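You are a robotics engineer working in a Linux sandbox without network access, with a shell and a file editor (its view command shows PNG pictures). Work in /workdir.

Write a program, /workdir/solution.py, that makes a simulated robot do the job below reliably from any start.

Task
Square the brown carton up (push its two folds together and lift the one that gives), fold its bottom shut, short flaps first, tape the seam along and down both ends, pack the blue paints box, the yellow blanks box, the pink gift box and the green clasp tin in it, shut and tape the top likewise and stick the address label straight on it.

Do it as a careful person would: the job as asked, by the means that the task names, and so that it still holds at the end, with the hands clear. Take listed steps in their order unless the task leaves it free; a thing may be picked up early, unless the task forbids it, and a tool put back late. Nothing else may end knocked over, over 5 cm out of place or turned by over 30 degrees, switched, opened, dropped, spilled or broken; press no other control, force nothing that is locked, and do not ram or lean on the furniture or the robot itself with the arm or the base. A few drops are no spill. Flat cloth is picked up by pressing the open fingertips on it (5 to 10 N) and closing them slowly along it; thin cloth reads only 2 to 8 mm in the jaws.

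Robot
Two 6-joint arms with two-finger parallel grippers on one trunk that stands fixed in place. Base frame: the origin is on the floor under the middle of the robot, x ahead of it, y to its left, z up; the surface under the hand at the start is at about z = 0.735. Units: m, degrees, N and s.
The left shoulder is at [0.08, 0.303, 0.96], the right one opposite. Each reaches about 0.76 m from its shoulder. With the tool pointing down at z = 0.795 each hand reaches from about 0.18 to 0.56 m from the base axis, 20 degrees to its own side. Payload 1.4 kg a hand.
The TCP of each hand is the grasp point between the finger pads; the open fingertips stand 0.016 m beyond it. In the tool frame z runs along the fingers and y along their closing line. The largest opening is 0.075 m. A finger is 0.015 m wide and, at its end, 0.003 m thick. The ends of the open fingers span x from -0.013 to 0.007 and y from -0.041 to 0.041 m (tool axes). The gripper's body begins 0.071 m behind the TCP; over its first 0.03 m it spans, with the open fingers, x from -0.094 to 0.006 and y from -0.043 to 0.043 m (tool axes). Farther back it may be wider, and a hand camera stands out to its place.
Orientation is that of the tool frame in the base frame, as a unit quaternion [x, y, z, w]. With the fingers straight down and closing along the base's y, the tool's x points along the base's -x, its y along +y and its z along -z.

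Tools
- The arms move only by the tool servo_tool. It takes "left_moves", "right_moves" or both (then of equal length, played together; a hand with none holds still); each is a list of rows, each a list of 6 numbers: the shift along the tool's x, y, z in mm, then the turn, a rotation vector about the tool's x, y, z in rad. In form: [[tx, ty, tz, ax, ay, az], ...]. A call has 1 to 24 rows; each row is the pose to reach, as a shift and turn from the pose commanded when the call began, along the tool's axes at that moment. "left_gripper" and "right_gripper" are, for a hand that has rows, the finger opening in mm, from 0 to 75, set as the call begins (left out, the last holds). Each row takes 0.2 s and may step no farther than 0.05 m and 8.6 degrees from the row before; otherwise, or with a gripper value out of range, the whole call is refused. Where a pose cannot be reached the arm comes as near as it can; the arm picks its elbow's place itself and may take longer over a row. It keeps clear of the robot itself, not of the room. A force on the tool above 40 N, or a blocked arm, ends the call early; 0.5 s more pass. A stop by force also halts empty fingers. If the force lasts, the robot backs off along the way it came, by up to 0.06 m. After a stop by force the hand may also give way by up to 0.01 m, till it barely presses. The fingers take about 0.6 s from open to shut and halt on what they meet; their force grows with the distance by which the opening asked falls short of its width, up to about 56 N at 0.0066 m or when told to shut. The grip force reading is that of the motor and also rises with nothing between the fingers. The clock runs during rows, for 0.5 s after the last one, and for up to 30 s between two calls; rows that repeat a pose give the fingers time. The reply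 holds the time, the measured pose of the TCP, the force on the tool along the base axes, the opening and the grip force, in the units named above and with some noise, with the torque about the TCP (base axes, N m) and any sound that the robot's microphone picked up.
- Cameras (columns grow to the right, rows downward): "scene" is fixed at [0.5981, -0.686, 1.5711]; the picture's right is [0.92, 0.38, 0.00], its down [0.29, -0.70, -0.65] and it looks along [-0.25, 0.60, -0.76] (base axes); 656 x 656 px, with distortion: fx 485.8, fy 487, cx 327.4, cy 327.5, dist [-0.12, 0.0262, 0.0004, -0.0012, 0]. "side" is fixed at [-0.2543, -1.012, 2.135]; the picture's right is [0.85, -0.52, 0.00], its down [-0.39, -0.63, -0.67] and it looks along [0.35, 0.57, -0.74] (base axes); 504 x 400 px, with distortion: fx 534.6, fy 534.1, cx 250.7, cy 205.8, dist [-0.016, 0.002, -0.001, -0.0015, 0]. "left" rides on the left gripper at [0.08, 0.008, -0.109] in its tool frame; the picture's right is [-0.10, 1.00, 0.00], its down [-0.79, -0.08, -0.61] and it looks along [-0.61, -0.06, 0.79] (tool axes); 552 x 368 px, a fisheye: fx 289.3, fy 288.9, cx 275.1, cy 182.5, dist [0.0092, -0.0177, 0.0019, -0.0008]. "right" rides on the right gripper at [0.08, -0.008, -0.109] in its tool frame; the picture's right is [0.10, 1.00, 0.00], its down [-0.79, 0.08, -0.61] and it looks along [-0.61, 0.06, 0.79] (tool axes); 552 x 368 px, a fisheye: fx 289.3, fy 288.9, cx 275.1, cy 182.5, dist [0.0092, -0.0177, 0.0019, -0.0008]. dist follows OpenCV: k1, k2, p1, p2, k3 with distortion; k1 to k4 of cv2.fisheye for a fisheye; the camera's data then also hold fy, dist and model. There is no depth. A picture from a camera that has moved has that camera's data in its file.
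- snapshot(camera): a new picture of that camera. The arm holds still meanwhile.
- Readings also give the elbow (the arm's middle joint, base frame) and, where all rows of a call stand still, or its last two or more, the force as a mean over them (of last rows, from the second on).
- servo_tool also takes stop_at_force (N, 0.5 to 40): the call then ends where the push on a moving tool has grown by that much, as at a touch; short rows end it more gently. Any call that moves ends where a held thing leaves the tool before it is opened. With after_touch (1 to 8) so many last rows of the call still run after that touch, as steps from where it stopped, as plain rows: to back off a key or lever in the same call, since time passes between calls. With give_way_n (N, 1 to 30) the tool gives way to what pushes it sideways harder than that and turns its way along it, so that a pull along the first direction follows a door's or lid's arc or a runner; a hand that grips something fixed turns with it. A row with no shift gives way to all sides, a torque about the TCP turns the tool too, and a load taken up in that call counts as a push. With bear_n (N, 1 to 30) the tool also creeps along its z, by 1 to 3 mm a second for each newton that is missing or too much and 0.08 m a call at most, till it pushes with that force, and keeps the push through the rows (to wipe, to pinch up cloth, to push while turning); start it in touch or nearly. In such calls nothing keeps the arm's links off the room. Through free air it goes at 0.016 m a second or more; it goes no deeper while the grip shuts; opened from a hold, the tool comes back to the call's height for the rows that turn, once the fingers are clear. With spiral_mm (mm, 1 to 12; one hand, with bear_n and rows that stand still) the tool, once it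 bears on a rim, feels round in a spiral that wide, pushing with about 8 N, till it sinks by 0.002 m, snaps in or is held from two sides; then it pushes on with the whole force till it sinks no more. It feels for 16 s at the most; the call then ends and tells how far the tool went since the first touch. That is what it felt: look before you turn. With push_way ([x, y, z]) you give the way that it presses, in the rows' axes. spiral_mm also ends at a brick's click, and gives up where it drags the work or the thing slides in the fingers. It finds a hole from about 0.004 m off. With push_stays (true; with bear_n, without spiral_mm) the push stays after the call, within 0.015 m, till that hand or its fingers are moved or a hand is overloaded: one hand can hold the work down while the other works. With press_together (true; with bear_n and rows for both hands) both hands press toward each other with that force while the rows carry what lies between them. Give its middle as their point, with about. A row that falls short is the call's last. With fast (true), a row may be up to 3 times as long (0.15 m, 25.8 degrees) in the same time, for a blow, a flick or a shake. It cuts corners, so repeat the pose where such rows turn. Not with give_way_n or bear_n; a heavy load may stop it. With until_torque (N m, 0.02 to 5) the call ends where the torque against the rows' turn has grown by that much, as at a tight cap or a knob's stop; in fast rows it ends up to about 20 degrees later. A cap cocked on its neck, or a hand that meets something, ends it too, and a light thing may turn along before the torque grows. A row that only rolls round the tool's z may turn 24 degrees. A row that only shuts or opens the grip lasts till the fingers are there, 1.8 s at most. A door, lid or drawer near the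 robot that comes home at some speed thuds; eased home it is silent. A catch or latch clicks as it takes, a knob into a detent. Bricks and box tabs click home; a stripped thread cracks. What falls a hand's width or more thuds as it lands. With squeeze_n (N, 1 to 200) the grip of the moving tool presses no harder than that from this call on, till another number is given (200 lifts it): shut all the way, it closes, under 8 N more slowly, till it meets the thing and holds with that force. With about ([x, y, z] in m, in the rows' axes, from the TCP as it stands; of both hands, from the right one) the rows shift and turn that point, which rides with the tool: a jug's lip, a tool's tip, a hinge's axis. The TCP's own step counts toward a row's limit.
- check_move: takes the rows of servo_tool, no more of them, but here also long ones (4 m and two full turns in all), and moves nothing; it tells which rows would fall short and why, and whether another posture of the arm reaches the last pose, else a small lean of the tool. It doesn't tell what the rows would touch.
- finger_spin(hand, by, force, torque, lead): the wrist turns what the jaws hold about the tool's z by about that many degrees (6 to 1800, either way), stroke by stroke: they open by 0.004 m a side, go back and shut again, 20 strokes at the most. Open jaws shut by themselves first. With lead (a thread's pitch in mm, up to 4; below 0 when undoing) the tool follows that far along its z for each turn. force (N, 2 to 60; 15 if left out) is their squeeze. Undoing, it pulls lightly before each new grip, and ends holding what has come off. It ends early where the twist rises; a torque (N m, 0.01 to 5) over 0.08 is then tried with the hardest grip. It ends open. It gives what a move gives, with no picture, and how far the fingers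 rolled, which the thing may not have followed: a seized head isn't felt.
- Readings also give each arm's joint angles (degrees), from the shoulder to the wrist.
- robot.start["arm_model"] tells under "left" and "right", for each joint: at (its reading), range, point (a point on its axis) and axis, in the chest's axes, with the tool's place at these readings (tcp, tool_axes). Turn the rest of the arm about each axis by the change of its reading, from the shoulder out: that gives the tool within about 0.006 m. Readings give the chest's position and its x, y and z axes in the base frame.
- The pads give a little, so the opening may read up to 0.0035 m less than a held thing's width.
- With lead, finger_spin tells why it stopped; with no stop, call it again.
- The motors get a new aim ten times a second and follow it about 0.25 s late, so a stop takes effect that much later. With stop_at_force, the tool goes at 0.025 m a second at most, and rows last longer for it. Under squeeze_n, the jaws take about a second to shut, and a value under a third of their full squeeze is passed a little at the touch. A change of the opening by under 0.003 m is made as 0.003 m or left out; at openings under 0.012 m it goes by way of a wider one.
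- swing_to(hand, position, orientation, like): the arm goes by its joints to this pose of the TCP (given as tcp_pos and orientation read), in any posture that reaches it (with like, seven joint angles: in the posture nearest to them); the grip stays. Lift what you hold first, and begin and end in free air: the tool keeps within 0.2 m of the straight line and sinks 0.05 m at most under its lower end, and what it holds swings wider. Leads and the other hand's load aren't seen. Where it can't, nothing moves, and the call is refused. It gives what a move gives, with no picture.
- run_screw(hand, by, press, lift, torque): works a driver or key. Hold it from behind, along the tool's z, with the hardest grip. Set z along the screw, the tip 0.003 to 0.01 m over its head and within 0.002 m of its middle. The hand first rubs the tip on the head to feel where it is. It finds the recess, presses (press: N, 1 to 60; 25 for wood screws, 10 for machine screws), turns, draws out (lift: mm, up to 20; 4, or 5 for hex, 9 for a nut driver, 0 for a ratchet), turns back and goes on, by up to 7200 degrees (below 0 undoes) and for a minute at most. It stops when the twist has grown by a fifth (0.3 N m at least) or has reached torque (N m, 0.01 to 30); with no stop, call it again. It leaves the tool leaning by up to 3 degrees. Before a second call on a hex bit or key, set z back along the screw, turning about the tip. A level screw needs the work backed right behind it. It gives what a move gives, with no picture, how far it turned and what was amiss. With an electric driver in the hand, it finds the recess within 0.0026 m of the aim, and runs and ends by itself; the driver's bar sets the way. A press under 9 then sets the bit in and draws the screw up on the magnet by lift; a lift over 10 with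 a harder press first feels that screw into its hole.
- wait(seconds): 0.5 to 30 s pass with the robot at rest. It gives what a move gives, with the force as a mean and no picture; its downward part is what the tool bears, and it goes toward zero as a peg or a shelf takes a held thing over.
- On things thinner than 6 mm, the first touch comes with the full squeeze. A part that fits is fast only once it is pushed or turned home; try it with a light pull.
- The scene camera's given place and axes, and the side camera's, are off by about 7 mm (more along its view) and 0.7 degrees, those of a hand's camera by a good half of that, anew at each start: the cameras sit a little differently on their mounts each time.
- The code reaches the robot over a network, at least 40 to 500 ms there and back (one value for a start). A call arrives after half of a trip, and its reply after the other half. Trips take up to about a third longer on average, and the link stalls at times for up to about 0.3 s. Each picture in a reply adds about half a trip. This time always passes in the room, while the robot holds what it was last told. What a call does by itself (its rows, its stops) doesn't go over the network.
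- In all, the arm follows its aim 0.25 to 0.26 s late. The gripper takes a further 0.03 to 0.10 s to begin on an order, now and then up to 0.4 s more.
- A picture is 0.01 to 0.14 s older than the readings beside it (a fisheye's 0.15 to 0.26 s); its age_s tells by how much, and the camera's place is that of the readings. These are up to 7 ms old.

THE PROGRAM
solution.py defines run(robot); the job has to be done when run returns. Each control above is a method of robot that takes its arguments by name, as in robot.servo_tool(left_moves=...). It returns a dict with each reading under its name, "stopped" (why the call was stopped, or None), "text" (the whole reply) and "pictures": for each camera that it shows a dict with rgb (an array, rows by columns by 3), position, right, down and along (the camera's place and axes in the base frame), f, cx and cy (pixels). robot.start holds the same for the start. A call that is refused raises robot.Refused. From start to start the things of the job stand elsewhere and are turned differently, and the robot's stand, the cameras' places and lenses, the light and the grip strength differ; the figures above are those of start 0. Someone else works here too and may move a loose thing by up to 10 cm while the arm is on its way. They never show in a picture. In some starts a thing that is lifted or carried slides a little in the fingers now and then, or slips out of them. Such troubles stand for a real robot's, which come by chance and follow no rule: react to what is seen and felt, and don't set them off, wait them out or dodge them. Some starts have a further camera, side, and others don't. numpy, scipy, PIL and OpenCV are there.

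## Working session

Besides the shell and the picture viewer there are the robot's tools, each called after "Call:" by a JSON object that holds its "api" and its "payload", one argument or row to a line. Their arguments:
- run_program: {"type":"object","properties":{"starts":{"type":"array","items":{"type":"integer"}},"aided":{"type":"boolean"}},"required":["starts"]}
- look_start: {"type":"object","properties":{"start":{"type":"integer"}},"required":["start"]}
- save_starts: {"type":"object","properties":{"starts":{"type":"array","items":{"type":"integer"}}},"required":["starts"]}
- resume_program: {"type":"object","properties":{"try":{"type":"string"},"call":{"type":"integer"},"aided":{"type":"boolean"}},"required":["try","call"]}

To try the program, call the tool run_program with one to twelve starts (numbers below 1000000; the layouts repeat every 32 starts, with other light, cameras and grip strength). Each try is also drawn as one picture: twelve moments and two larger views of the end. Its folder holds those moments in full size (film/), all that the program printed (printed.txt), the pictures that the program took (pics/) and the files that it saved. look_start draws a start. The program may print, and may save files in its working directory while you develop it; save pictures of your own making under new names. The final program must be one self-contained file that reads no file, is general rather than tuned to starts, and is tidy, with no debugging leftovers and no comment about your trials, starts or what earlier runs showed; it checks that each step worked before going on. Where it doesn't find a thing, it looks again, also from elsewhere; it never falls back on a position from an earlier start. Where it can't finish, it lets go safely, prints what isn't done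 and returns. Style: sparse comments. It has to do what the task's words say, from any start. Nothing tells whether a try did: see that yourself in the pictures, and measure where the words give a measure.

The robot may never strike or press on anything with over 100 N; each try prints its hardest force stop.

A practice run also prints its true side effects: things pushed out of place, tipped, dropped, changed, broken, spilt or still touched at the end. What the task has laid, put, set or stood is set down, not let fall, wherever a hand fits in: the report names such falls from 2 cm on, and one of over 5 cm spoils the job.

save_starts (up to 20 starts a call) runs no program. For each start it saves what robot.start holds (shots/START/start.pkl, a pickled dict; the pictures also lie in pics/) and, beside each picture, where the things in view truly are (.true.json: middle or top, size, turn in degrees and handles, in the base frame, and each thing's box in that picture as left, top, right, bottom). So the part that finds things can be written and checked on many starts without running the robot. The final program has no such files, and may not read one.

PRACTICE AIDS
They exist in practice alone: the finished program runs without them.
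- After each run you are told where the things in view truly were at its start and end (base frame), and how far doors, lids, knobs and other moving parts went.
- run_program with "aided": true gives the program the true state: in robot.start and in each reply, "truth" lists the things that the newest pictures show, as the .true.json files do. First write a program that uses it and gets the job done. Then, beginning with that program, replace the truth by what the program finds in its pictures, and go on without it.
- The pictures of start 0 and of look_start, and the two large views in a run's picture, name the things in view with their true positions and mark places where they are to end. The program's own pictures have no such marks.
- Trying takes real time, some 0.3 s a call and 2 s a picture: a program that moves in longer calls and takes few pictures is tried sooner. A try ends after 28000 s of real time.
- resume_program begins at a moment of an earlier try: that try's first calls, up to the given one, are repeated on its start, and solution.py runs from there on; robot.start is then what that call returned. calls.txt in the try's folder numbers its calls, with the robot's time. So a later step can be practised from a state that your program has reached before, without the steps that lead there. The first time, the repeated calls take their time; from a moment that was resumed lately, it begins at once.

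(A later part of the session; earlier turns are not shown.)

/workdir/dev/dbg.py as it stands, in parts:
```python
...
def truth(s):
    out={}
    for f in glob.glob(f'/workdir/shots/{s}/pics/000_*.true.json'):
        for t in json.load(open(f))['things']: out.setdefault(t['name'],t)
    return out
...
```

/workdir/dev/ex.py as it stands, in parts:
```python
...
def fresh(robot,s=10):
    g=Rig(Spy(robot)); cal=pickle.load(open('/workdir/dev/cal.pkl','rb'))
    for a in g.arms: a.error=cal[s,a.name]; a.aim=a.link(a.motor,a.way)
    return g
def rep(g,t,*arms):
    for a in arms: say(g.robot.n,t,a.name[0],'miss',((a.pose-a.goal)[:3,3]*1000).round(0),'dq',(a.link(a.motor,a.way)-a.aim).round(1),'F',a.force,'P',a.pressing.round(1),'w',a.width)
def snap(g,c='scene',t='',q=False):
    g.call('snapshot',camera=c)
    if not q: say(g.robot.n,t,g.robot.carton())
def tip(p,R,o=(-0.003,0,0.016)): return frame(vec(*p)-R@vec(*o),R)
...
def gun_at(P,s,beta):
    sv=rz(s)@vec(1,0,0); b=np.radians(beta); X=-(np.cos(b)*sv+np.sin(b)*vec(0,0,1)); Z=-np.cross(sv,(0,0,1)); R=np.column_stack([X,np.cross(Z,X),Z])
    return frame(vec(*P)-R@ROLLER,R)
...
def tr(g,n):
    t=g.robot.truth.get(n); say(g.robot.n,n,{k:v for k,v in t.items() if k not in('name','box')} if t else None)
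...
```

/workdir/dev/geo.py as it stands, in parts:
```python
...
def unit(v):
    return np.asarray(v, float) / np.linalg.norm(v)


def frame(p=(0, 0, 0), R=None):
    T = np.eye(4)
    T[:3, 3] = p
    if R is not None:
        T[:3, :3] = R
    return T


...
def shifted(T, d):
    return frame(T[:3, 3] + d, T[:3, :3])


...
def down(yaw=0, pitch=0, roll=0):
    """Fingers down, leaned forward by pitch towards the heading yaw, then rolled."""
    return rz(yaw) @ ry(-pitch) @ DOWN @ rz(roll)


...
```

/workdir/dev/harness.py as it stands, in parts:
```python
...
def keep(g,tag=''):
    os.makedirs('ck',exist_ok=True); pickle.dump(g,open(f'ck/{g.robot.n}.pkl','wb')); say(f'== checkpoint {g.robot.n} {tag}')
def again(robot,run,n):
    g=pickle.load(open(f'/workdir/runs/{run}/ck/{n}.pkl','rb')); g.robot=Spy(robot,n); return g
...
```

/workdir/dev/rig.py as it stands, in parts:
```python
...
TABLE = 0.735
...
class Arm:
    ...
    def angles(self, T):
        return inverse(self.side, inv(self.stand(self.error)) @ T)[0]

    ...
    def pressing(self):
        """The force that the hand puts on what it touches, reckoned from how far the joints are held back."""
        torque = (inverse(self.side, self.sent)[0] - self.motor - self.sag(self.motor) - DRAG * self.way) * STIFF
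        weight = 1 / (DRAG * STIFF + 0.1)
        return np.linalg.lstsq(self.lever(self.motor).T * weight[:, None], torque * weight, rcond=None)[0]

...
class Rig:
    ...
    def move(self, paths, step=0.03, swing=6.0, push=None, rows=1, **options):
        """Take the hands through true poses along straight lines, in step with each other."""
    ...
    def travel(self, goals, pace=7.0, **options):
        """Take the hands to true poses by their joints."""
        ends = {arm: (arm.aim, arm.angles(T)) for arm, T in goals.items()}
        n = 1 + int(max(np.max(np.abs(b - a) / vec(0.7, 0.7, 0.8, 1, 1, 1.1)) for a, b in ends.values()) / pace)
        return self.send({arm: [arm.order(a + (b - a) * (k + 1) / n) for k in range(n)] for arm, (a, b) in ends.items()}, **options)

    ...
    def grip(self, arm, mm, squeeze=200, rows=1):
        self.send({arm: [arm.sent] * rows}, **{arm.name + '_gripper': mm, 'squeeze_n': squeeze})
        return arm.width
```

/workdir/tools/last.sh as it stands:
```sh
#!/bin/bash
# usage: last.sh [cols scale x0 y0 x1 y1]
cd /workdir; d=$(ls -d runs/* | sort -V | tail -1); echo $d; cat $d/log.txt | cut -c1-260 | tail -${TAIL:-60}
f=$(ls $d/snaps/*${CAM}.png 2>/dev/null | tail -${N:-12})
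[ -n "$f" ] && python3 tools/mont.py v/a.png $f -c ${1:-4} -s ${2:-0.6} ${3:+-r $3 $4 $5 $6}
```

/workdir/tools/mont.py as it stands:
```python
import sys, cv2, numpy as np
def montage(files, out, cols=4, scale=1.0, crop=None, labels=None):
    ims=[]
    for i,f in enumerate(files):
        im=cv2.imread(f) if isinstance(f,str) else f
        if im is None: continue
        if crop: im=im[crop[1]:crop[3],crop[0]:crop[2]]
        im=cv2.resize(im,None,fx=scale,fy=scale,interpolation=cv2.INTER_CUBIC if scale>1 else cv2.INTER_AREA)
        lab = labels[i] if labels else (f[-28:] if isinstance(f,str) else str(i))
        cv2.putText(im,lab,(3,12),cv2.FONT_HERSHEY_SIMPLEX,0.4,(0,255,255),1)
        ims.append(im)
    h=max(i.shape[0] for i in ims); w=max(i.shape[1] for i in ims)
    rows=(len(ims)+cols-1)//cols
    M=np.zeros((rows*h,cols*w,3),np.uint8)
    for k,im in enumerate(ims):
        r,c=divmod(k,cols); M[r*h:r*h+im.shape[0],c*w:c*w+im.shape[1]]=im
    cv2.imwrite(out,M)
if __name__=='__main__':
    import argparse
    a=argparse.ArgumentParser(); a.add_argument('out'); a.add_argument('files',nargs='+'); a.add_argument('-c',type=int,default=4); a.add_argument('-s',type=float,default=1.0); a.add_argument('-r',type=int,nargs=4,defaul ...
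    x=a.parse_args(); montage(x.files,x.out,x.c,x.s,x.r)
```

```bash
cd /workdir; tools/last.sh 2 1; cat runs/016_start10/calls.txt | tail -5 | cut -c1-200
```

```text
runs/017_start10
44 up roller [0.466 0.046 0.817] F [ 4.3  3.5 -4.4] P [-3.8 -3.2  1.1] M [-0.05, 0.06, -0.03]
real time 9
37 55.2 s snapshot
38 58.2 s servo_tool
39 59.3 s servo_tool
40 61.3 s servo_tool
41 61.5 s snapshot
```

View /workdir/v/a.png

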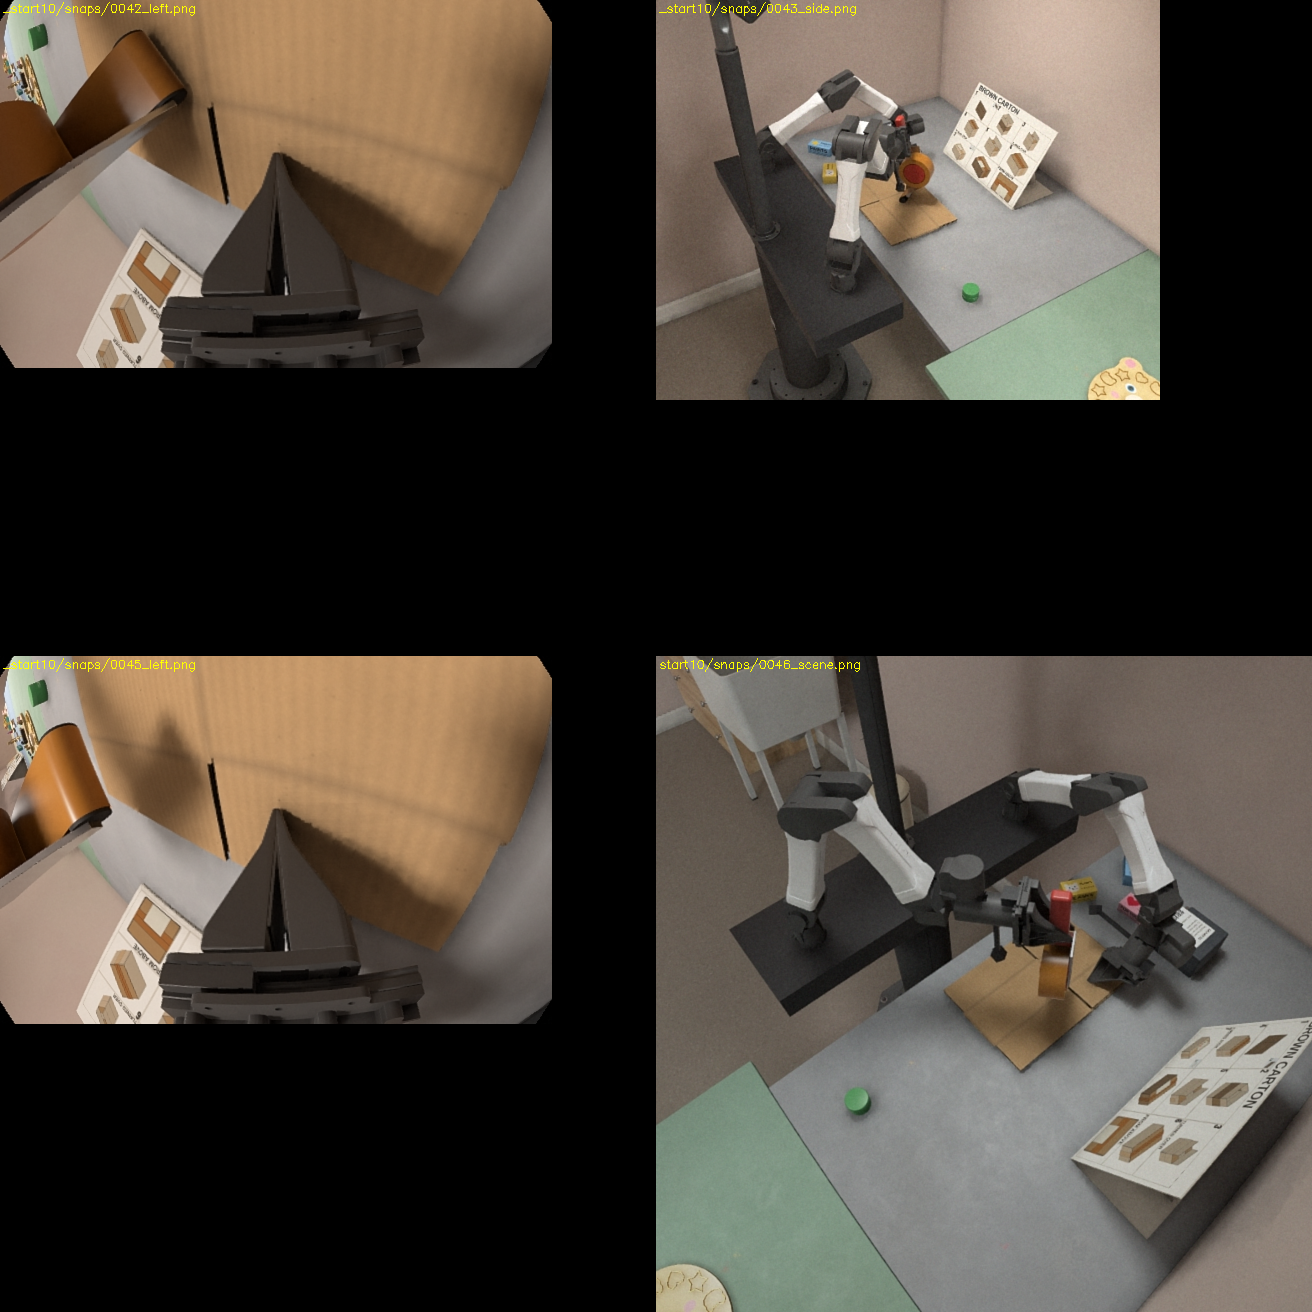

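```bash
cd /workdir; cat > solution.py <<'E'
import sys; sys.path.insert(0,'/workdir/dev')
from ex import *
@guarded
def run(robot):
    g=again(robot,'011_start10',32); L,R=g.arms
    V=frame((-0.052,-0.021,-0.006),down(180))
    s=170; sv=rz(s)@vec(1,0,0)
    def ro(t): say(g.robot.n,t,'roller',at(R.pose,R.contact),'F',R.force,'P',R.pressing.round(1),'M',g.robot.last['right_moment'])
    g.move({L:shifted(L.goal,(0,0,.04)),R:gun_at((0.47,-0.1,0.80),110,60)@V},push={R:vec(0,0,0),L:vec(0,0,0)})
    g.move({L:shifted(L.goal,(-0.05,0.2,.12))})
    P=vec(0.44,0.155,0.756); b=70
    g.move({R:gun_at(P+(0,0,.03),s,b)@V}); g.move({R:gun_at(P,s,b)@V},step=.01); g.move({R:gun_at(P,s,b)@V},push={R:vec(0,0,-8)},rows=3); ro(b)
    g.move({R:gun_at(P+sv*.05,s,b)@V},step=.01); ro('moved'); snap(g)
    g.move({R:gun_at(P+sv*.05,s,b)@V},push={R:vec(0,0,0)},rows=2)
    g.move({R:gun_at(P+sv*.07+(0,0,.03),s,b)@V}); ro('lifted'); snap(g); snap(g,'left'); keep(g)
E
```

```text
(no output)
```

Call:
{"api": "resume_program", "payload": {
  "try": "011_start10",
  "call": 32,
  "aided": true
}}

```text
start 10: the program ran to its end; ended at 64 s after 11 calls; force stops 0; side effects: order gun is still touched; picture: runs/018_start10/film.png
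truly, at the start (base frame, m): brown carton middle [0.423, 0.124, 0.737], turned -90.0 degrees; blue paints box middle [0.332, 0.482, 0.754], turned -51.0 degrees; brown carton inside top [0.378, 0.124, 0.813], turned -90.0 degrees; yellow blanks box middle [0.291, 0.311, 0.752], turned 64.0 degrees; pink gift box middle [0.424, 0.381, 0.749], turned 3.0 degrees; green clasp tin middle [0.391, -0.422, 0.752], turned -113.0 degrees; address label middle [0.558, 0.384, 0.81], turned -90.0 degrees; brown carton back bottom flap middle [0.334, -0.026, 0.746], turned to 0.0 degrees (shut 90.0, open 0.0); brown carton back wall middle [0.423, -0.026, 0.746], turned to 178.0 degrees (shut 90.0, open 0.0); brown carton right wall middle [0.423, -0.061, 0.739], turned to 2.0 degrees (shut 90.0, open 0.0); brown carton front bottom flap middle [0.334, 0.124, 0.737], turned to 0.0 degrees (shut 90.0, open 0.0); brown carton left bottom flap middle [0.338, 0.159, 0.743], turned to 0.0 degrees (shut 90.0, open 0.0); brown carton back top flap middle [0.512, -0.026, 0.746], turned to 0.0 degrees (shut 90.0, open 0.0); brown carton left wall middle [0.423, 0.159, 0.743], turned to 2.0 degrees (shut 90.0, open 0.0); red tape gun middle [0.446, -0.252, 0.764], turned 2.0 degrees; brown carton front top flap middle [0.512, 0.124, 0.737], turned to 0.0 degrees (shut 90.0, open 0.0)
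truly, at the end (base frame, m): brown carton middle [0.417, 0.121, 0.737], turned -87.0 degrees; blue paints box middle [0.332, 0.482, 0.754], turned -51.0 degrees; brown carton inside top [0.372, 0.119, 0.813], turned -87.0 degrees; yellow blanks box middle [0.291, 0.311, 0.752], turned 64.0 degrees; pink gift box middle [0.424, 0.381, 0.749], turned 3.0 degrees; green clasp tin middle [0.391, -0.422, 0.752], turned -113.0 degrees; address label middle [0.558, 0.384, 0.81], turned -90.0 degrees; red tape gun middle [0.371, 0.163, 0.936], turned -9.0 degrees; label feeder middle [0.584, 0.384, 0.772], turned -90.0 degrees; brown carton left bottom flap middle [0.33, 0.152, 0.743], turned to 0.0 degrees (shut 90.0, open 0.0); brown carton left wall middle [0.415, 0.156, 0.743], turned to 2.0 degrees (shut 90.0, open 0.0); brown carton front bottom flap middle [0.328, 0.117, 0.737], turned to 0.0 degrees (shut 90.0, open 0.0); brown carton left top flap middle [0.5, 0.161, 0.743], turned to 0.3 degrees (shut 90.0, open 0.0); brown carton front top flap middle [0.506, 0.126, 0.737], turned to 0.0 degrees (shut 90.0, open 0.0); brown carton back bottom flap middle [0.336, -0.033, 0.746], turned to 0.0 degrees (shut 90.0, open 0.0); brown carton back wall middle [0.425, -0.028, 0.746], turned to 178.0 degrees (shut 90.0, open 0.0)
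truly, parts that move: brown carton back bottom flap turns from 90 (shut) to 0 (open) degrees: 0 at the start, 0 to 0 on the way, 0 at the end; brown carton back wall turns from 90 (shut) to 0 (open) degrees: 178 at the start, 178 to 178 on the way, 178 at the end; brown carton right wall turns from 90 (shut) to 0 (open) degrees: 2 at the start, 2 to 2 on the way, 2 at the end; brown carton front bottom flap turns from 90 (shut) to 0 (open) degrees: 0 at the start, 0 to 0 on the way, 0 at the end; brown carton left bottom flap turns from 90 (shut) to 0 (open) degrees: 0 at the start, 0 to 0 on the way, 0 at the end; brown carton back top flap turns from 90 (shut) to 0 (open) degrees: 0 at the start, 0 to 0 on the way, 0 at the end; brown carton left wall turns from 90 (shut) to 0 (open) degrees: 2 at the start, 2 to 2 on the way, 2 at the end; brown carton front top flap turns from 90 (shut) to 0 (open) degrees: 0 at the start, 0 to 0 on the way, 0 at the end
```

```bash
cd /workdir; CAM=scene tools/last.sh 3 2 260 180 510 430
```

```text
runs/018_start10
37 70 roller [0.43  0.163 0.758] F [-0.5  0.3  5.6] P [  2.2   2.2 -10. ] M [-0.23, 0.06, -0.02]
38 moved roller [0.387 0.167 0.757] F [3.2 4.  1.9] P [ 0.8  1.5 -8.7] M [-0.03, -0.05, 0.09]
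39  C[0.417, 0.121, 0.737] y-87 t0 bbfk=0 bwk=178 fbf=0 ftf=0 in[0.372, 0.119, 0.813] y-87 lbf=0 ltf=0.3 lw=2
  [40] servo_tool stopped in row 4 (right hand): the arm was blocked; the commanded pose is now the measured one []
41 lifted roller [0.381 0.171 0.797] F [ 2.7  4.4 -5.6] P [-0.2  0.  -0.7] M [0.13, 0.17, 0.04]
42  C[0.417, 0.121, 0.737] y-87 t0 bbfk=0 bwk=178 fbf=0 ftf=0 in[0.372, 0.119, 0.813] y-87 lbf=0 ltf=0.3 lw=2
43  C[0.417, 0.121, 0.737] y-87 t0 bbfk=0 bwk=178 fbf=0 ftf=0 in[0.372, 0.119, 0.813] y-87 lbf=0 ltf=0.3 lw=2
== checkpoint 43 
real time 19
```

View /workdir/v/a.png

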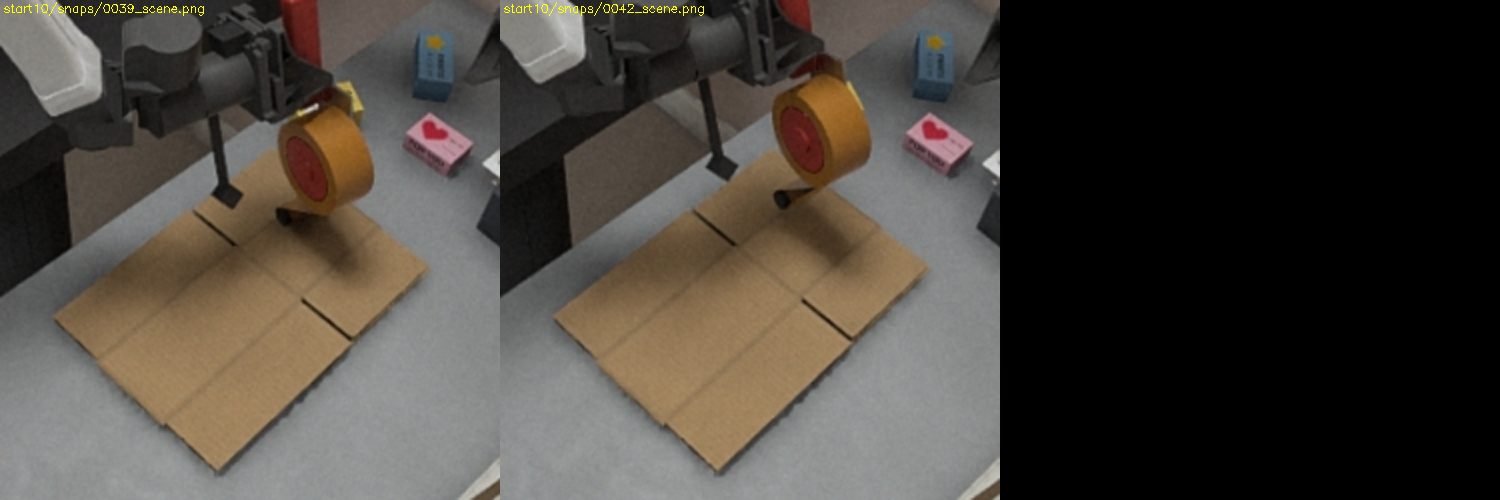

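```bash
cd /workdir; cat >> dev/ex.py <<'E'
up=lambda T,h:shifted(T,(0,0,h))
ROLLER=vec(0.142,-0.05,0)
GN=frame((-0.08,-0.021,-0.006),down(0)); GV=frame((-0.04,-0.021,-0.006),down(180))
def load(arm,hold):
    if hold is None: arm.weight=0; arm.contact=vec(0,0,0.016)
    else: arm.weight=4.6; arm.heavy=at(inv(hold),(0.02,-0.005,0)); arm.contact=at(inv(hold),ROLLER)
def take_gun(g,G,hold):
    R=g.R; g.travel({R:up(G@hold,.09)},right_gripper=55); g.move({R:G@hold},step=.02); w=g.grip(R,0,rows=3); load(R,hold); g.move({R:up(G@hold,.07)},step=.02); return w
def lay_gun(g,G,hold):
    R=g.R; g.move({R:up(G@hold,.003)},step=.015); load(R,None); g.move({R:G@hold},rows=2); g.grip(R,55,rows=2); g.move({R:up(G@hold,.09)})
def cpose(g):
    t=g.robot.truth['brown carton']; return frame((*t['centre'][:2],TABLE),rz(t['yaw']+90))
E
cat > solution.py <<'E'
import sys; sys.path.insert(0,'/workdir/dev')
from ex import *
@guarded
def run(robot):
    g=fresh(robot); L,R=g.arms; O=vec(0,0,0)
    G=frame((0.446,-0.252,0.764),rz(2)); P=frame((0.55,-0.40,0.764),rz(-82))
    take_gun(g,G,GN); g.move({R:up(P@GN,.07)}); lay_gun(g,P,GN); snap(g); tr(g,'red tape gun')
    C=cpose(g)@frame((0,-.075,0)); D=frame((0.42,-0.03,TABLE))
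    H={L:tip((0,.13,.009),rx(-15)@down(0)),R:tip((0,-.13,.0125),rx(15)@down(0))}
    g.travel({a:up(C@T,.06) for a,T in H.items()},left_gripper=0,right_gripper=0)
    g.move({a:C@T for a,T in H.items()},step=.015); g.move({a:C@T for a,T in H.items()},push={L:vec(0,0,-4),R:vec(0,0,-4)},rows=2)
    k=unit(D[:3,3]-C[:3,3])*1.5
    g.move({a:D@T for a,T in H.items()},push={L:vec(0,0,-4)+k,R:vec(0,0,-4)+k},step=.015); rep(g,'drag',L,R)
    g.move({a:up(D@T,.04) for a,T in H.items()},push={L:O,R:O},step=.02); snap(g); keep(g)
    C=cpose(g)@frame((0,-.075,0))
    def ends(gap,zr=0,zl=0): return {L:C@tip((0,.185+gap,.004+zl),rx(-38)@down(0),(-.003,-.003,.016)),R:C@tip((0,-.185-gap,.0087+zr),rx(38)@down(0),(-.003,.007,.016))}
    g.move(ends(.015,.03,.03),right_gripper=8); g.move(ends(.015),step=.01); rep(g,'down',L,R)
    f=lambda F,z:{L:C[:3,:3]@vec(0,-F,-2),R:C[:3,:3]@vec(0,F,z)}
    g.move(ends(.015),push=f(0,-2),rows=2); g.move(ends(0),push=f(5,-2),step=.005); rep(g,'touch',L,R); snap(g,'right'); keep(g)
    for F,z in ((14,0),(18,.012),(22,.02),(26,.025)):
        g.move(ends(0,z),push=f(F,0.5),rows=3); rep(g,F,L,R); snap(g)
        if g.robot.truth['brown carton back wall']['now']<170: break
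    keep(g)
E
```

```text
(no output)
```

Call:
{"api": "run_program", "payload": {
  "starts": [10],
  "aided": true
}}

```text
start 10: the program ran to its end; ended at 38 s after 27 calls; force stops 0; side effects: order is still touched; order back is still touched; order left is still touched; picture: runs/019_start10/film.png
truly, at the start (base frame, m): brown carton middle [0.423, 0.124, 0.737], turned -90.0 degrees; blue paints box middle [0.332, 0.482, 0.754], turned -51.0 degrees; brown carton inside top [0.378, 0.124, 0.813], turned -90.0 degrees; yellow blanks box middle [0.291, 0.311, 0.752], turned 64.0 degrees; pink gift box middle [0.424, 0.381, 0.749], turned 3.0 degrees; green clasp tin middle [0.391, -0.422, 0.752], turned -113.0 degrees; address label middle [0.558, 0.384, 0.81], turned -90.0 degrees; brown carton back bottom flap middle [0.334, -0.026, 0.746], turned to 0.0 degrees (shut 90.0, open 0.0); brown carton back wall middle [0.423, -0.026, 0.746], turned to 178.0 degrees (shut 90.0, open 0.0); brown carton right wall middle [0.423, -0.061, 0.739], turned to 2.0 degrees (shut 90.0, open 0.0); brown carton front bottom flap middle [0.334, 0.124, 0.737], turned to 0.0 degrees (shut 90.0, open 0.0); brown carton left bottom flap middle [0.338, 0.159, 0.743], turned to 0.0 degrees (shut 90.0, open 0.0); brown carton back top flap middle [0.512, -0.026, 0.746], turned to 0.0 degrees (shut 90.0, open 0.0); brown carton left wall middle [0.423, 0.159, 0.743], turned to 2.0 degrees (shut 90.0, open 0.0); red tape gun middle [0.446, -0.252, 0.764], turned 2.0 degrees; brown carton front top flap middle [0.512, 0.124, 0.737], turned to 0.0 degrees (shut 90.0, open 0.0)
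truly, at the end (base frame, m): brown carton middle [0.42, 0.054, 0.737], turned -91.0 degrees; blue paints box middle [0.332, 0.482, 0.754], turned -51.0 degrees; brown carton inside top [0.376, 0.055, 0.813], turned -91.0 degrees; yellow blanks box middle [0.291, 0.311, 0.752], turned 64.0 degrees; pink gift box middle [0.424, 0.381, 0.749], turned 3.0 degrees; green clasp tin middle [0.391, -0.422, 0.752], turned -113.0 degrees; address label middle [0.558, 0.384, 0.81], turned -90.0 degrees; brown carton left wall middle [0.421, 0.092, 0.758], turned to 13.7 degrees (shut 90.0, open 0.0); brown carton right wall middle [0.416, -0.129, 0.755], turned to 13.7 degrees (shut 90.0, open 0.0); brown carton left bottom flap middle [0.336, 0.094, 0.758], turned to 0.0 degrees (shut 90.0, open 0.0); brown carton right top flap middle [0.501, -0.131, 0.755], turned to -0.0 degrees (shut 90.0, open 0.0); brown carton left top flap middle [0.506, 0.09, 0.758], turned to 0.0 degrees (shut 90.0, open 0.0); brown carton back wall middle [0.417, -0.091, 0.776], turned to 166.3 degrees (shut 90.0, open 0.0); brown carton right bottom flap middle [0.331, -0.127, 0.755], turned to -0.0 degrees (shut 90.0, open 0.0); brown carton front bottom flap middle [0.332, 0.057, 0.737], turned to 0.1 degrees (shut 90.0, open 0.0); brown carton back top flap middle [0.506, -0.093, 0.776], turned to 0.0 degrees (shut 90.0, open 0.0)
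truly, parts that move: brown carton back bottom flap turns from 90 (shut) to 0 (open) degrees: 0 at the start, 0 to 0 on the way, 0 at the end; brown carton back wall turns from 90 (shut) to 0 (open) degrees: 178 at the start, 166.3 to 178 on the way, 166.3 at the end; brown carton right wall turns from 90 (shut) to 0 (open) degrees: 2 at the start, 2 to 13.7 on the way, 13.7 at the end; brown carton front bottom flap turns from 90 (shut) to 0 (open) degrees: 0 at the start, 0 to 0.1 on the way, 0.1 at the end; brown carton left bottom flap turns from 90 (shut) to 0 (open) degrees: 0 at the start, 0 to 0 on the way, 0 at the end; brown carton back top flap turns from 90 (shut) to 0 (open) degrees: 0 at the start, 0 to 0 on the way, 0 at the end; brown carton left wall turns from 90 (shut) to 0 (open) degrees: 2 at the start, 2 to 13.7 on the way, 13.7 at the end; brown carton front top flap turns from 90 (shut) to 0 (open) degrees: 0 at the start, 0 to 0.1 on the way, 0.1 at the end
```

```bash
cd /workdir; tools/last.sh 4 0.55
```

```text
runs/019_start10
10  C[0.423, 0.124, 0.737] y-90 t0 bbfk=0 btfk=0 bwk=178 fbf=0 in[0.378, 0.124, 0.813] y-90 lbf=0 lw=2 rw=2
10 red tape gun {'centre': [0.543, -0.404, 0.764], 'size': [0.307, 0.125, 0.058], 'yaw': -85.0, 'tilt': 0, 'foot_top_z': [0.735, 0.793], 'handles': [[0.517, -0.313, 0.764]], 'n': 10}
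14 drag l miss [2. 1. 0.] dq [-0.1 -0.2 -0.  -0.1  1.3 -0.9] F [-3.8  3.7  5.9] P [-0.1 -1.3 -3.1] w 0.0
14 drag r miss [2. 4. 0.] dq [-0.1  0.4 -0.4 -0.5  2.  -1. ] F [5.1 2.  3. ] P [-0.  -1.4 -5.6] w 0.0
16  C[0.424, 0.057, 0.737] y-90 t0 bbfk=0 btfk=0 bwk=178 fbf=0.1 ftf=0.1 in[0.379, 0.057, 0.813] y-90 lbf=0 ltf=0 lw=2 rw=2
== checkpoint 16 
18 down l miss [0. 1. 0.] dq [ 0.3 -0.1  0.3 -0.4 -0.7  1.5] F [0.3 0.4 1.2] P [-0.3 -1.  -1.2] w 0.0
18 down r miss [ 6. -0.  6.] dq [-0.2 -0.7 -0.6  0.3  1.1 -1.5] F [-2.2  0.5  4.7] P [-0.4  0.9 -2.6] w 0.0077
20 touch l miss [-1.  0. -2.] dq [ 0.3  0.6  0.  -0.1 -0.8 -0.1] F [3.  8.  1.7] P [-0.1 -5.9 -3. ] w 0.0
20 touch r miss [ 6. -2.  1.] dq [-0.7  0.1 -0.1 -1.1  1.1 -0.1] F [ 3.6 -9.7  1.2] P [-0.6  6.6 -4.3] w 0.007
21  C[0.424, 0.055, 0.737] y-90 t0 bbfk=0 btfk=0 bwk=178 fbf=0.1 ftf=0.1 in[0.379, 0.055, 0.814] y-90 lbf=0 ltf=0 lw=2 rbf=-0 rtf=-0 rw=2
== checkpoint 21 
22 14 l miss [-1. -2. -1.] dq [ 0.1  0.6  0.  -0.3 -1.1 -0.7] F [ 3.  16.4  3.5] P [ -0.1 -14.2  -2.5] w 0.0
22 14 r miss [6. 1. 4.] dq [-0.4 -0.3 -0.  -1.2  1.4  0.7] F [  1.  -15.9  -0.6] P [-1.1 13.8 -0.7] w 0.0068
23  C[0.424, 0.055, 0.737] y-89 t0 btfk=0 bwk=177.1 fbf=0.1 in[0.38, 0.055, 0.813] y-89 lbf=0 ltf=0 lw=2.9 rbf=-0 rtf=-0 rw=2.9
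24 18 l miss [-2. -3. -1.] dq [ 0.   0.6  0.2 -0.6 -1.2 -1.4] F [ 4.6 19.1  3.1] P [ -0.2 -17.8  -2.1] w 0.0
24 18 r miss [1. 3. 6.] dq [-0.2 -0.4 -0.   0.3  1.7  1.5] F [  3.8 -20.5  -0.8] P [ 0.  17.9 -1.5] w 0.0068
25  C[0.421, 0.055, 0.737] y-91 t0 btfk=0 bwk=171.2 fbf=0.1 in[0.376, 0.055, 0.813] y-91 lbf=0 ltf=0 lw=8.8 rbf=-0 rtf=-0 rw=8.8
26 22 l miss [-1. -5. -1.] dq [-0.1  0.5  0.3 -0.8 -1.4 -1.5] F [ 2.6 22.6  0.3] P [ -0.3 -21.4  -1.8] w 0.0
26 22 r miss [-0.  7. 10.] dq [-0.  -0.8  0.2  0.6  2.5  2.2] F [  2.5 -21.1  -0.2] P [ 0.2 21.1 -1.7] w 0.0068
27  C[0.42, 0.054, 0.737] y-91 t0 btfk=0 bwk=166.3 fbf=0.1 in[0.376, 0.055, 0.813] y-91 lbf=0 ltf=0 lw=13.7 rbf=-0 rtf=-0 rw=13.7
== checkpoint 27 
real time 38
```

View /workdir/v/a.png

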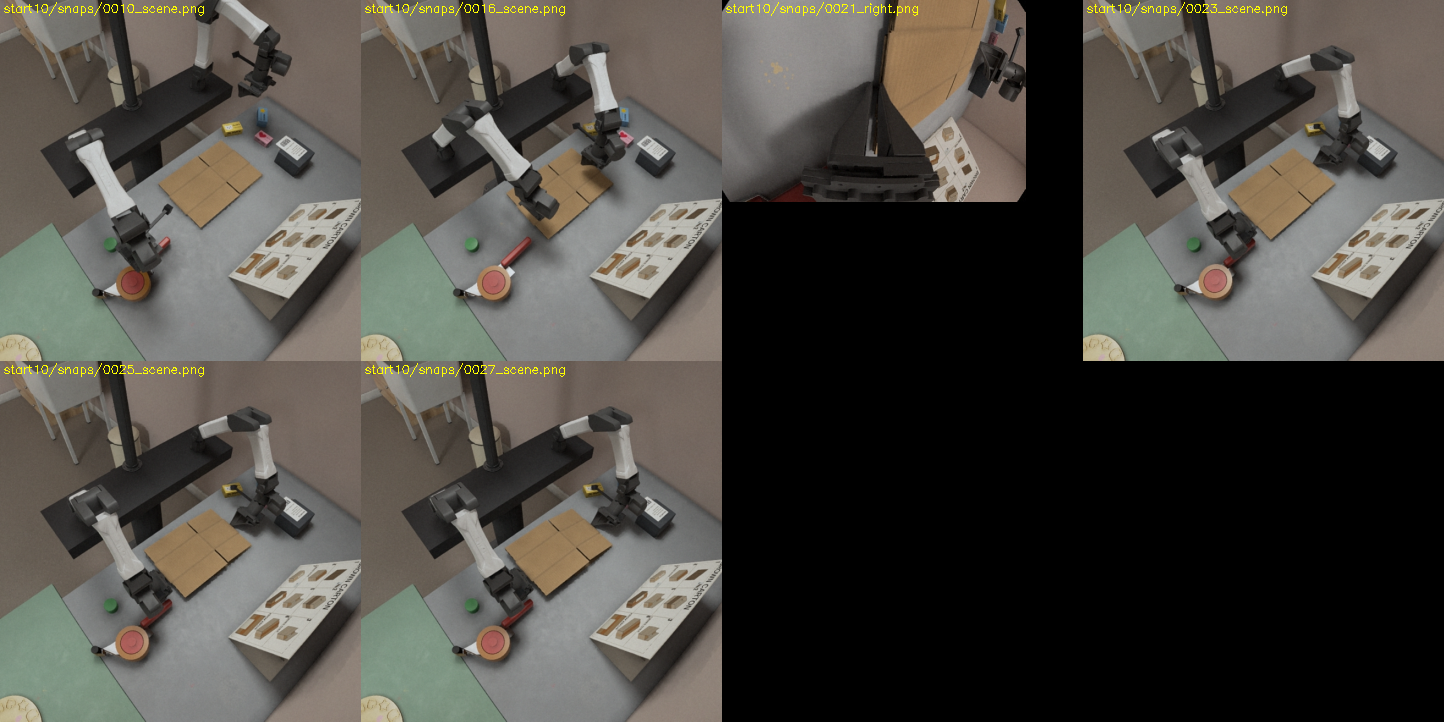

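```bash
cd /workdir; cat > solution.py <<'E'
import sys; sys.path.insert(0,'/workdir/dev')
from ex import *
@guarded
def run(robot):
    g=again(robot,'019_start10',27); L,R=g.arms; O=vec(0,0,0)
    C=frame((0.423,-0.02,TABLE),rz(-1)); EDGE=vec(-.003,.007,.016); R.contact=EDGE
    def fold(a): return vec(0,-.035-.15*np.cos(np.radians(a)),.0035+.15*np.sin(np.radians(a)))
    def go(a,left,aim=.185,k=1):
        c=fold(a); tq=k*min(.1+.016*a,.9); d=unit(vec(0,aim,0)-c); t=vec(0,np.sin(np.radians(a)),np.cos(np.radians(a))); F=d*np.clip(tq/.15/max(d@t,.05),0,14)
        T=C@tip(c,rx(np.interp(a,(60,140),(38,15)))@down(0,np.interp(a,(20,90),(0,15))),EDGE)
        g.move({L:left,R:T},push={R:C[:3,:3]@F,L:vec(0,-F[1]*(left is TL),-2*(left is TL))},step=.015)
    TL=C@tip((0,.185,.004),rx(-38)@down(0),(-.003,-.003,.016))
    for a in (25,45,65,85,100): go(a,TL); rep(g,a,R); snap(g) if a in (45,100) else 0
    keep(g)
    go(110,TL,aim=.12); TL2=shifted(TL,(0,.10,.12)); go(112,TL2,aim=.09); rep(g,112,R); snap(g)
    for a in (125,140): go(a,TL2,aim=.11); rep(g,a,R); snap(g)
    keep(g)
    go(120,TL2,aim=.1,k=.4); go(95,TL2,aim=.03,k=0); g.move({R:shifted(R.goal,(0,-.04,.03))}); snap(g); keep(g)
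E
```

```text
(no output)
```

Call:
{"api": "resume_program", "payload": {
  "try": "019_start10",
  "call": 27,
  "aided": true
}}

```text
start 10: the program ran to its end; ended at 59 s after 18 calls; force stops 0; side effects: none; picture: runs/020_start10/film.png
truly, at the start (base frame, m): brown carton middle [0.423, 0.124, 0.737], turned -90.0 degrees; blue paints box middle [0.332, 0.482, 0.754], turned -51.0 degrees; brown carton inside top [0.378, 0.124, 0.813], turned -90.0 degrees; yellow blanks box middle [0.291, 0.311, 0.752], turned 64.0 degrees; pink gift box middle [0.424, 0.381, 0.749], turned 3.0 degrees; green clasp tin middle [0.391, -0.422, 0.752], turned -113.0 degrees; address label middle [0.558, 0.384, 0.81], turned -90.0 degrees; brown carton back bottom flap middle [0.334, -0.026, 0.746], turned to 0.0 degrees (shut 90.0, open 0.0); brown carton back wall middle [0.423, -0.026, 0.746], turned to 178.0 degrees (shut 90.0, open 0.0); brown carton right wall middle [0.423, -0.061, 0.739], turned to 2.0 degrees (shut 90.0, open 0.0); brown carton front bottom flap middle [0.334, 0.124, 0.737], turned to 0.0 degrees (shut 90.0, open 0.0); brown carton left bottom flap middle [0.338, 0.159, 0.743], turned to 0.0 degrees (shut 90.0, open 0.0); brown carton back top flap middle [0.512, -0.026, 0.746], turned to 0.0 degrees (shut 90.0, open 0.0); brown carton left wall middle [0.423, 0.159, 0.743], turned to 2.0 degrees (shut 90.0, open 0.0); red tape gun middle [0.446, -0.252, 0.764], turned 2.0 degrees; brown carton front top flap middle [0.512, 0.124, 0.737], turned to 0.0 degrees (shut 90.0, open 0.0)
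truly, at the end (base frame, m): brown carton middle [0.411, 0.043, 0.737], turned -93.0 degrees; blue paints box middle [0.332, 0.482, 0.754], turned -51.0 degrees; brown carton inside top [0.367, 0.046, 0.813], turned -93.0 degrees; yellow blanks box middle [0.291, 0.311, 0.752], turned 64.0 degrees; pink gift box middle [0.424, 0.381, 0.749], turned 3.0 degrees; green clasp tin middle [0.391, -0.422, 0.752], turned -113.0 degrees; address label middle [0.558, 0.384, 0.81], turned -90.0 degrees; brown carton right wall middle [0.404, -0.07, 0.814], turned to 88.6 degrees (shut 90.0, open 0.0); brown carton left wall middle [0.418, 0.153, 0.814], turned to 88.6 degrees (shut 90.0, open 0.0); brown carton right top flap middle [0.489, -0.076, 0.813], turned to -0.0 degrees (shut 90.0, open 0.0); brown carton back wall middle [0.411, 0.039, 0.89], turned to 91.4 degrees (shut 90.0, open 0.0); brown carton right bottom flap middle [0.32, -0.065, 0.813], turned to -0.0 degrees (shut 90.0, open 0.0); brown carton left bottom flap middle [0.333, 0.158, 0.814], turned to -0.0 degrees (shut 90.0, open 0.0); brown carton back top flap middle [0.5, 0.034, 0.891], turned to -0.9 degrees (shut 90.0, open 0.0); brown carton left top flap middle [0.503, 0.147, 0.814], turned to 1.1 degrees (shut 90.0, open 0.0); brown carton back bottom flap middle [0.322, 0.045, 0.89], turned to 0.0 degrees (shut 90.0, open 0.0)
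truly, parts that move: brown carton back bottom flap turns from 90 (shut) to 0 (open) degrees: 0 at the start, 0 to 0 on the way, 0 at the end; brown carton back wall turns from 90 (shut) to 0 (open) degrees: 178 at the start, 45 to 178 on the way, 91.4 at the end; brown carton right wall turns from 90 (shut) to 0 (open) degrees: 2 at the start, 2 to 135 on the way, 88.6 at the end; brown carton front bottom flap turns from 90 (shut) to 0 (open) degrees: 0 at the start, 0 to 0.1 on the way, 0.1 at the end; brown carton left bottom flap turns from 90 (shut) to 0 (open) degrees: 0 at the start, 0 to 0 on the way, -0 at the end; brown carton back top flap turns from 90 (shut) to 0 (open) degrees: 0 at the start, -1 to 0 on the way, -0.9 at the end; brown carton left wall turns from 90 (shut) to 0 (open) degrees: 2 at the start, 2 to 135 on the way, 88.6 at the end; brown carton front top flap turns from 90 (shut) to 0 (open) degrees: 0 at the start, 0 to 0.1 on the way, 0.1 at the end
```

```bash
cd /workdir; tools/last.sh 3 1 200 120 560 440
```

```text
runs/020_start10
28 25 r miss [-1.  5.  8.] dq [-0.  -0.2 -0.4  1.2  2.1  1.3] F [  3.4 -13.4   2.8] P [ 1.  12.9 -4.8] w 0.0076
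29 45 r miss [-4. 13. 13.] dq [ 0.8 -0.7 -0.3  0.9  3.5  2. ] F [ 1.9 -8.6  6. ] P [ 1.3  8.7 -5.5] w 0.0079
30  C[0.417, 0.053, 0.737] y-91 t0 btfk=0 bwk=127.2 fbf=0.1 ftf=0 in[0.373, 0.054, 0.814] y-91 lbf=0 ltf=0 lw=52.8 rbf=-0 rtf=-0 rw=52.8
31 65 r miss [-2. 23. 13.] dq [ 1.7 -0.1 -0.4 -1.7  4.6  2.5] F [ 3.4 -3.4  4.6] P [ 0.2  1.6 -3.5] w 0.0081
32 85 r miss [-3. 17.  2.] dq [ 1.2  0.8  0.1 -2.4  3.2  1.7] F [-0.9 -2.2 -0.4] P [-0.2  1.2 -2. ] w 0.0079
33 100 r miss [-9. 10. -2.] dq [ 1.   0.7 -0.2  0.5  1.9  1.6] F [-4.3 -4.8  1.7] P [ 1.1  2.4 -2.2] w 0.0079
34  C[0.41, 0.033, 0.742] y-94 t2 bbfk=0 btfk=-0.1 bwk=65.7 fbf=0.1 ftf=0 in[0.364, 0.033, 0.818] y-94 lbf=0 ltf=5.4 lw=114.3 rbf=-0 rtf=-0 rw=114.3
== checkpoint 34 
36 112 r miss [-12.   2. -15.] dq [0.9 1.8 0.2 1.2 0.4 2. ] F [-3.2 -2.8  1.5] P [ 0.6  0.6 -2.2] w 0.0081
37  C[0.403, 0.019, 0.737] y-95 t0 bbfk=0 btfk=-0.9 bwk=51.4 in[0.358, 0.023, 0.813] y-95 lbf=-0 ltf=1.1 lw=128.6 rbf=-0 rtf=-0 rw=128.6
38 125 r miss [ -8.  -0. -10.] dq [ 0.6  1.2 -0.2  1.4  0.   1.4] F [-3.4 -4.2  2.3] P [ 0.9  1.6 -3.4] w 0.0079
39  C[0.404, 0.033, 0.737] y-95 t0 bbfk=0 btfk=-0.9 bwk=45 ftf=0.1 in[0.36, 0.037, 0.813] y-95 lbf=-0 ltf=1.1 lw=135 rbf=-0 rtf=-0 rw=135
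40 140 r miss [ 0.  3. 14.] dq [-0.2 -0.9 -1.3  1.8  0.8  1.5] F [-4.1 -5.9 10.6] P [  2.    4.4 -10.9] w 0.0079
41  C[0.413, 0.065, 0.737] y-94 t0 bbfk=0 btfk=-0.9 bwk=45 ftf=0.1 in[0.368, 0.068, 0.813] y-94 lbf=-0 ltf=1.1 lw=135 rbf=-0 rtf=-0 rw=135
== checkpoint 41 
45  C[0.411, 0.043, 0.737] y-93 t0 bbfk=0 btfk=-0.9 bwk=91.2 in[0.367, 0.046, 0.813] y-93 lbf=-0 ltf=1.1 lw=88.8 rbf=-0 rtf=-0 rw=88.9
== checkpoint 45 
real time 38
```

View /workdir/v/a.png

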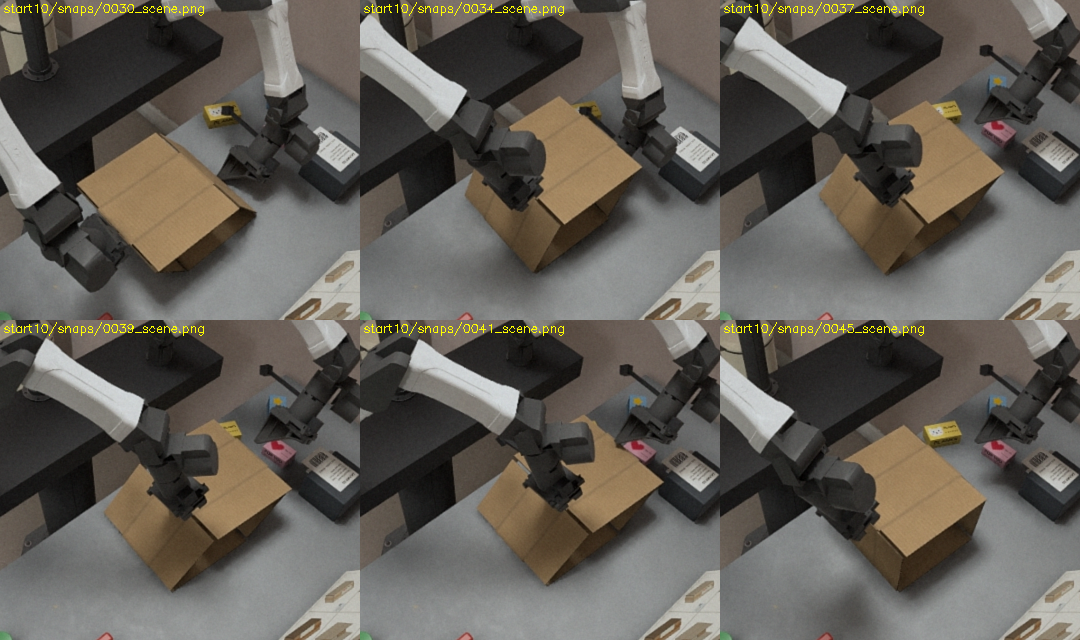

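```bash
cd /workdir; cat > solution.py <<'E'
import sys; sys.path.insert(0,'/workdir/dev')
from ex import *
@guarded
def run(robot):
    g=again(robot,'020_start10',45); L,R=g.arms; O=vec(0,0,0); TIP=vec(-.003,0,.016); L.contact=R.contact=TIP
    def hands(c,yaw,gap,roll,pitch=15,lean=62,tw=0.5):
        return {a:tip(vec(*c)+rz(yaw)@vec(0,a.side*(.1135+gap),0),rz(yaw*tw)@ry(-pitch)@rx(-a.side*lean)@down(0)@rz(-a.side*roll),TIP) for a in g.arms}
    sq=lambda F,yaw,z=0:{a:rz(yaw)@vec(0,-a.side*F,z) for a in g.arms}
    c=vec(0.411,0.043,0.813)+rz(-3)@vec(-.03,0,0.005)
    for r in (0,45,90): say([a.angles(T).round(0) for a,T in hands(c+(0,0,r/900),-3,0,r).items()], [T[:3,0].round(2) for a,T in hands(c,-3,0,r).items()])
    g.move(hands(c+(0,0,.06),-3,.03,0),right_gripper=0); g.move(hands(c,-3,.02,0),step=.02); g.move(hands(c,-3,0,0),push=sq(4,-3),step=.006); rep(g,'sq',L,R); snap(g)
    c=c+(0.02,-.02,.105)
    g.move(hands(c,0,0,20),push=sq(4,0,.4),step=.015); rep(g,'lift',L,R); snap(g); keep(g)
    c=vec(.46,-.02,.925)
    g.move(hands(c,15,0,95),push=sq(4,15,.4),step=.015); rep(g,'turn',L,R); snap(g); keep(g)
    c=vec(.46,-.02,.735+.157)
    g.move(hands(c,15,0,95),push=sq(4,15,-.5),step=.01); rep(g,'down',L,R); snap(g)
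    g.move(hands(c,15,0.03,95),push=sq(0,15,0),step=.01); snap(g); keep(g)
E
```

```text
(no output)
```

Call:
{"api": "resume_program", "payload": {
  "try": "020_start10",
  "call": 45,
  "aided": true
}}

```text
start 10: the program ran to its end; ended at 74 s after 12 calls; force stops 0; side effects: none; picture: runs/021_start10/film.png
truly, at the start (base frame, m): brown carton middle [0.423, 0.124, 0.737], turned -90.0 degrees; blue paints box middle [0.332, 0.482, 0.754], turned -51.0 degrees; brown carton inside top [0.378, 0.124, 0.813], turned -90.0 degrees; yellow blanks box middle [0.291, 0.311, 0.752], turned 64.0 degrees; pink gift box middle [0.424, 0.381, 0.749], turned 3.0 degrees; green clasp tin middle [0.391, -0.422, 0.752], turned -113.0 degrees; address label middle [0.558, 0.384, 0.81], turned -90.0 degrees; brown carton back bottom flap middle [0.334, -0.026, 0.746], turned to 0.0 degrees (shut 90.0, open 0.0); brown carton back wall middle [0.423, -0.026, 0.746], turned to 178.0 degrees (shut 90.0, open 0.0); brown carton right wall middle [0.423, -0.061, 0.739], turned to 2.0 degrees (shut 90.0, open 0.0); brown carton front bottom flap middle [0.334, 0.124, 0.737], turned to 0.0 degrees (shut 90.0, open 0.0); brown carton left bottom flap middle [0.338, 0.159, 0.743], turned to 0.0 degrees (shut 90.0, open 0.0); brown carton back top flap middle [0.512, -0.026, 0.746], turned to 0.0 degrees (shut 90.0, open 0.0); brown carton left wall middle [0.423, 0.159, 0.743], turned to 2.0 degrees (shut 90.0, open 0.0); red tape gun middle [0.446, -0.252, 0.764], turned 2.0 degrees; brown carton front top flap middle [0.512, 0.124, 0.737], turned to 0.0 degrees (shut 90.0, open 0.0)
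truly, at the end (base frame, m): brown carton middle [0.408, 0.085, 0.737], turned -93.0 degrees; blue paints box middle [0.332, 0.482, 0.754], turned -51.0 degrees; brown carton inside top [0.364, 0.087, 0.813], turned -93.0 degrees; yellow blanks box middle [0.291, 0.311, 0.752], turned 64.0 degrees; pink gift box middle [0.424, 0.381, 0.749], turned 3.0 degrees; green clasp tin middle [0.391, -0.422, 0.752], turned -113.0 degrees; address label middle [0.558, 0.384, 0.81], turned -90.0 degrees; brown carton left wall middle [0.412, 0.163, 0.807], turned to 63.3 degrees (shut 90.0, open 0.0); brown carton back wall middle [0.405, 0.018, 0.875], turned to 116.7 degrees (shut 90.0, open 0.0); brown carton left bottom flap middle [0.327, 0.167, 0.807], turned to -0.0 degrees (shut 90.0, open 0.0); brown carton left top flap middle [0.497, 0.158, 0.806], turned to 1.1 degrees (shut 90.0, open 0.0); brown carton back bottom flap middle [0.316, 0.022, 0.875], turned to 0.0 degrees (shut 90.0, open 0.0); brown carton back top flap middle [0.494, 0.013, 0.875], turned to -0.8 degrees (shut 90.0, open 0.0); brown carton right top flap middle [0.486, -0.064, 0.805], turned to -0.0 degrees (shut 90.0, open 0.0); brown carton right wall middle [0.401, -0.06, 0.805], turned to 63.3 degrees (shut 90.0, open 0.0); brown carton front bottom flap middle [0.32, 0.089, 0.737], turned to 0.6 degrees (shut 90.0, open 0.0)
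truly, parts that move: brown carton back bottom flap turns from 90 (shut) to 0 (open) degrees: 0 at the start, 0 to 0 on the way, 0 at the end; brown carton back wall turns from 90 (shut) to 0 (open) degrees: 178 at the start, 45 to 178 on the way, 116.7 at the end; brown carton right wall turns from 90 (shut) to 0 (open) degrees: 2 at the start, 2 to 135 on the way, 63.3 at the end; brown carton front bottom flap turns from 90 (shut) to 0 (open) degrees: 0 at the start, 0 to 0.7 on the way, 0.6 at the end; brown carton left bottom flap turns from 90 (shut) to 0 (open) degrees: 0 at the start, 0 to 0 on the way, -0 at the end; brown carton back top flap turns from 90 (shut) to 0 (open) degrees: 0 at the start, -1 to 0 on the way, -0.8 at the end; brown carton left wall turns from 90 (shut) to 0 (open) degrees: 2 at the start, 2 to 135 on the way, 63.3 at the end; brown carton front top flap turns from 90 (shut) to 0 (open) degrees: 0 at the start, 0 to 0.1 on the way, 0.1 at the end
```

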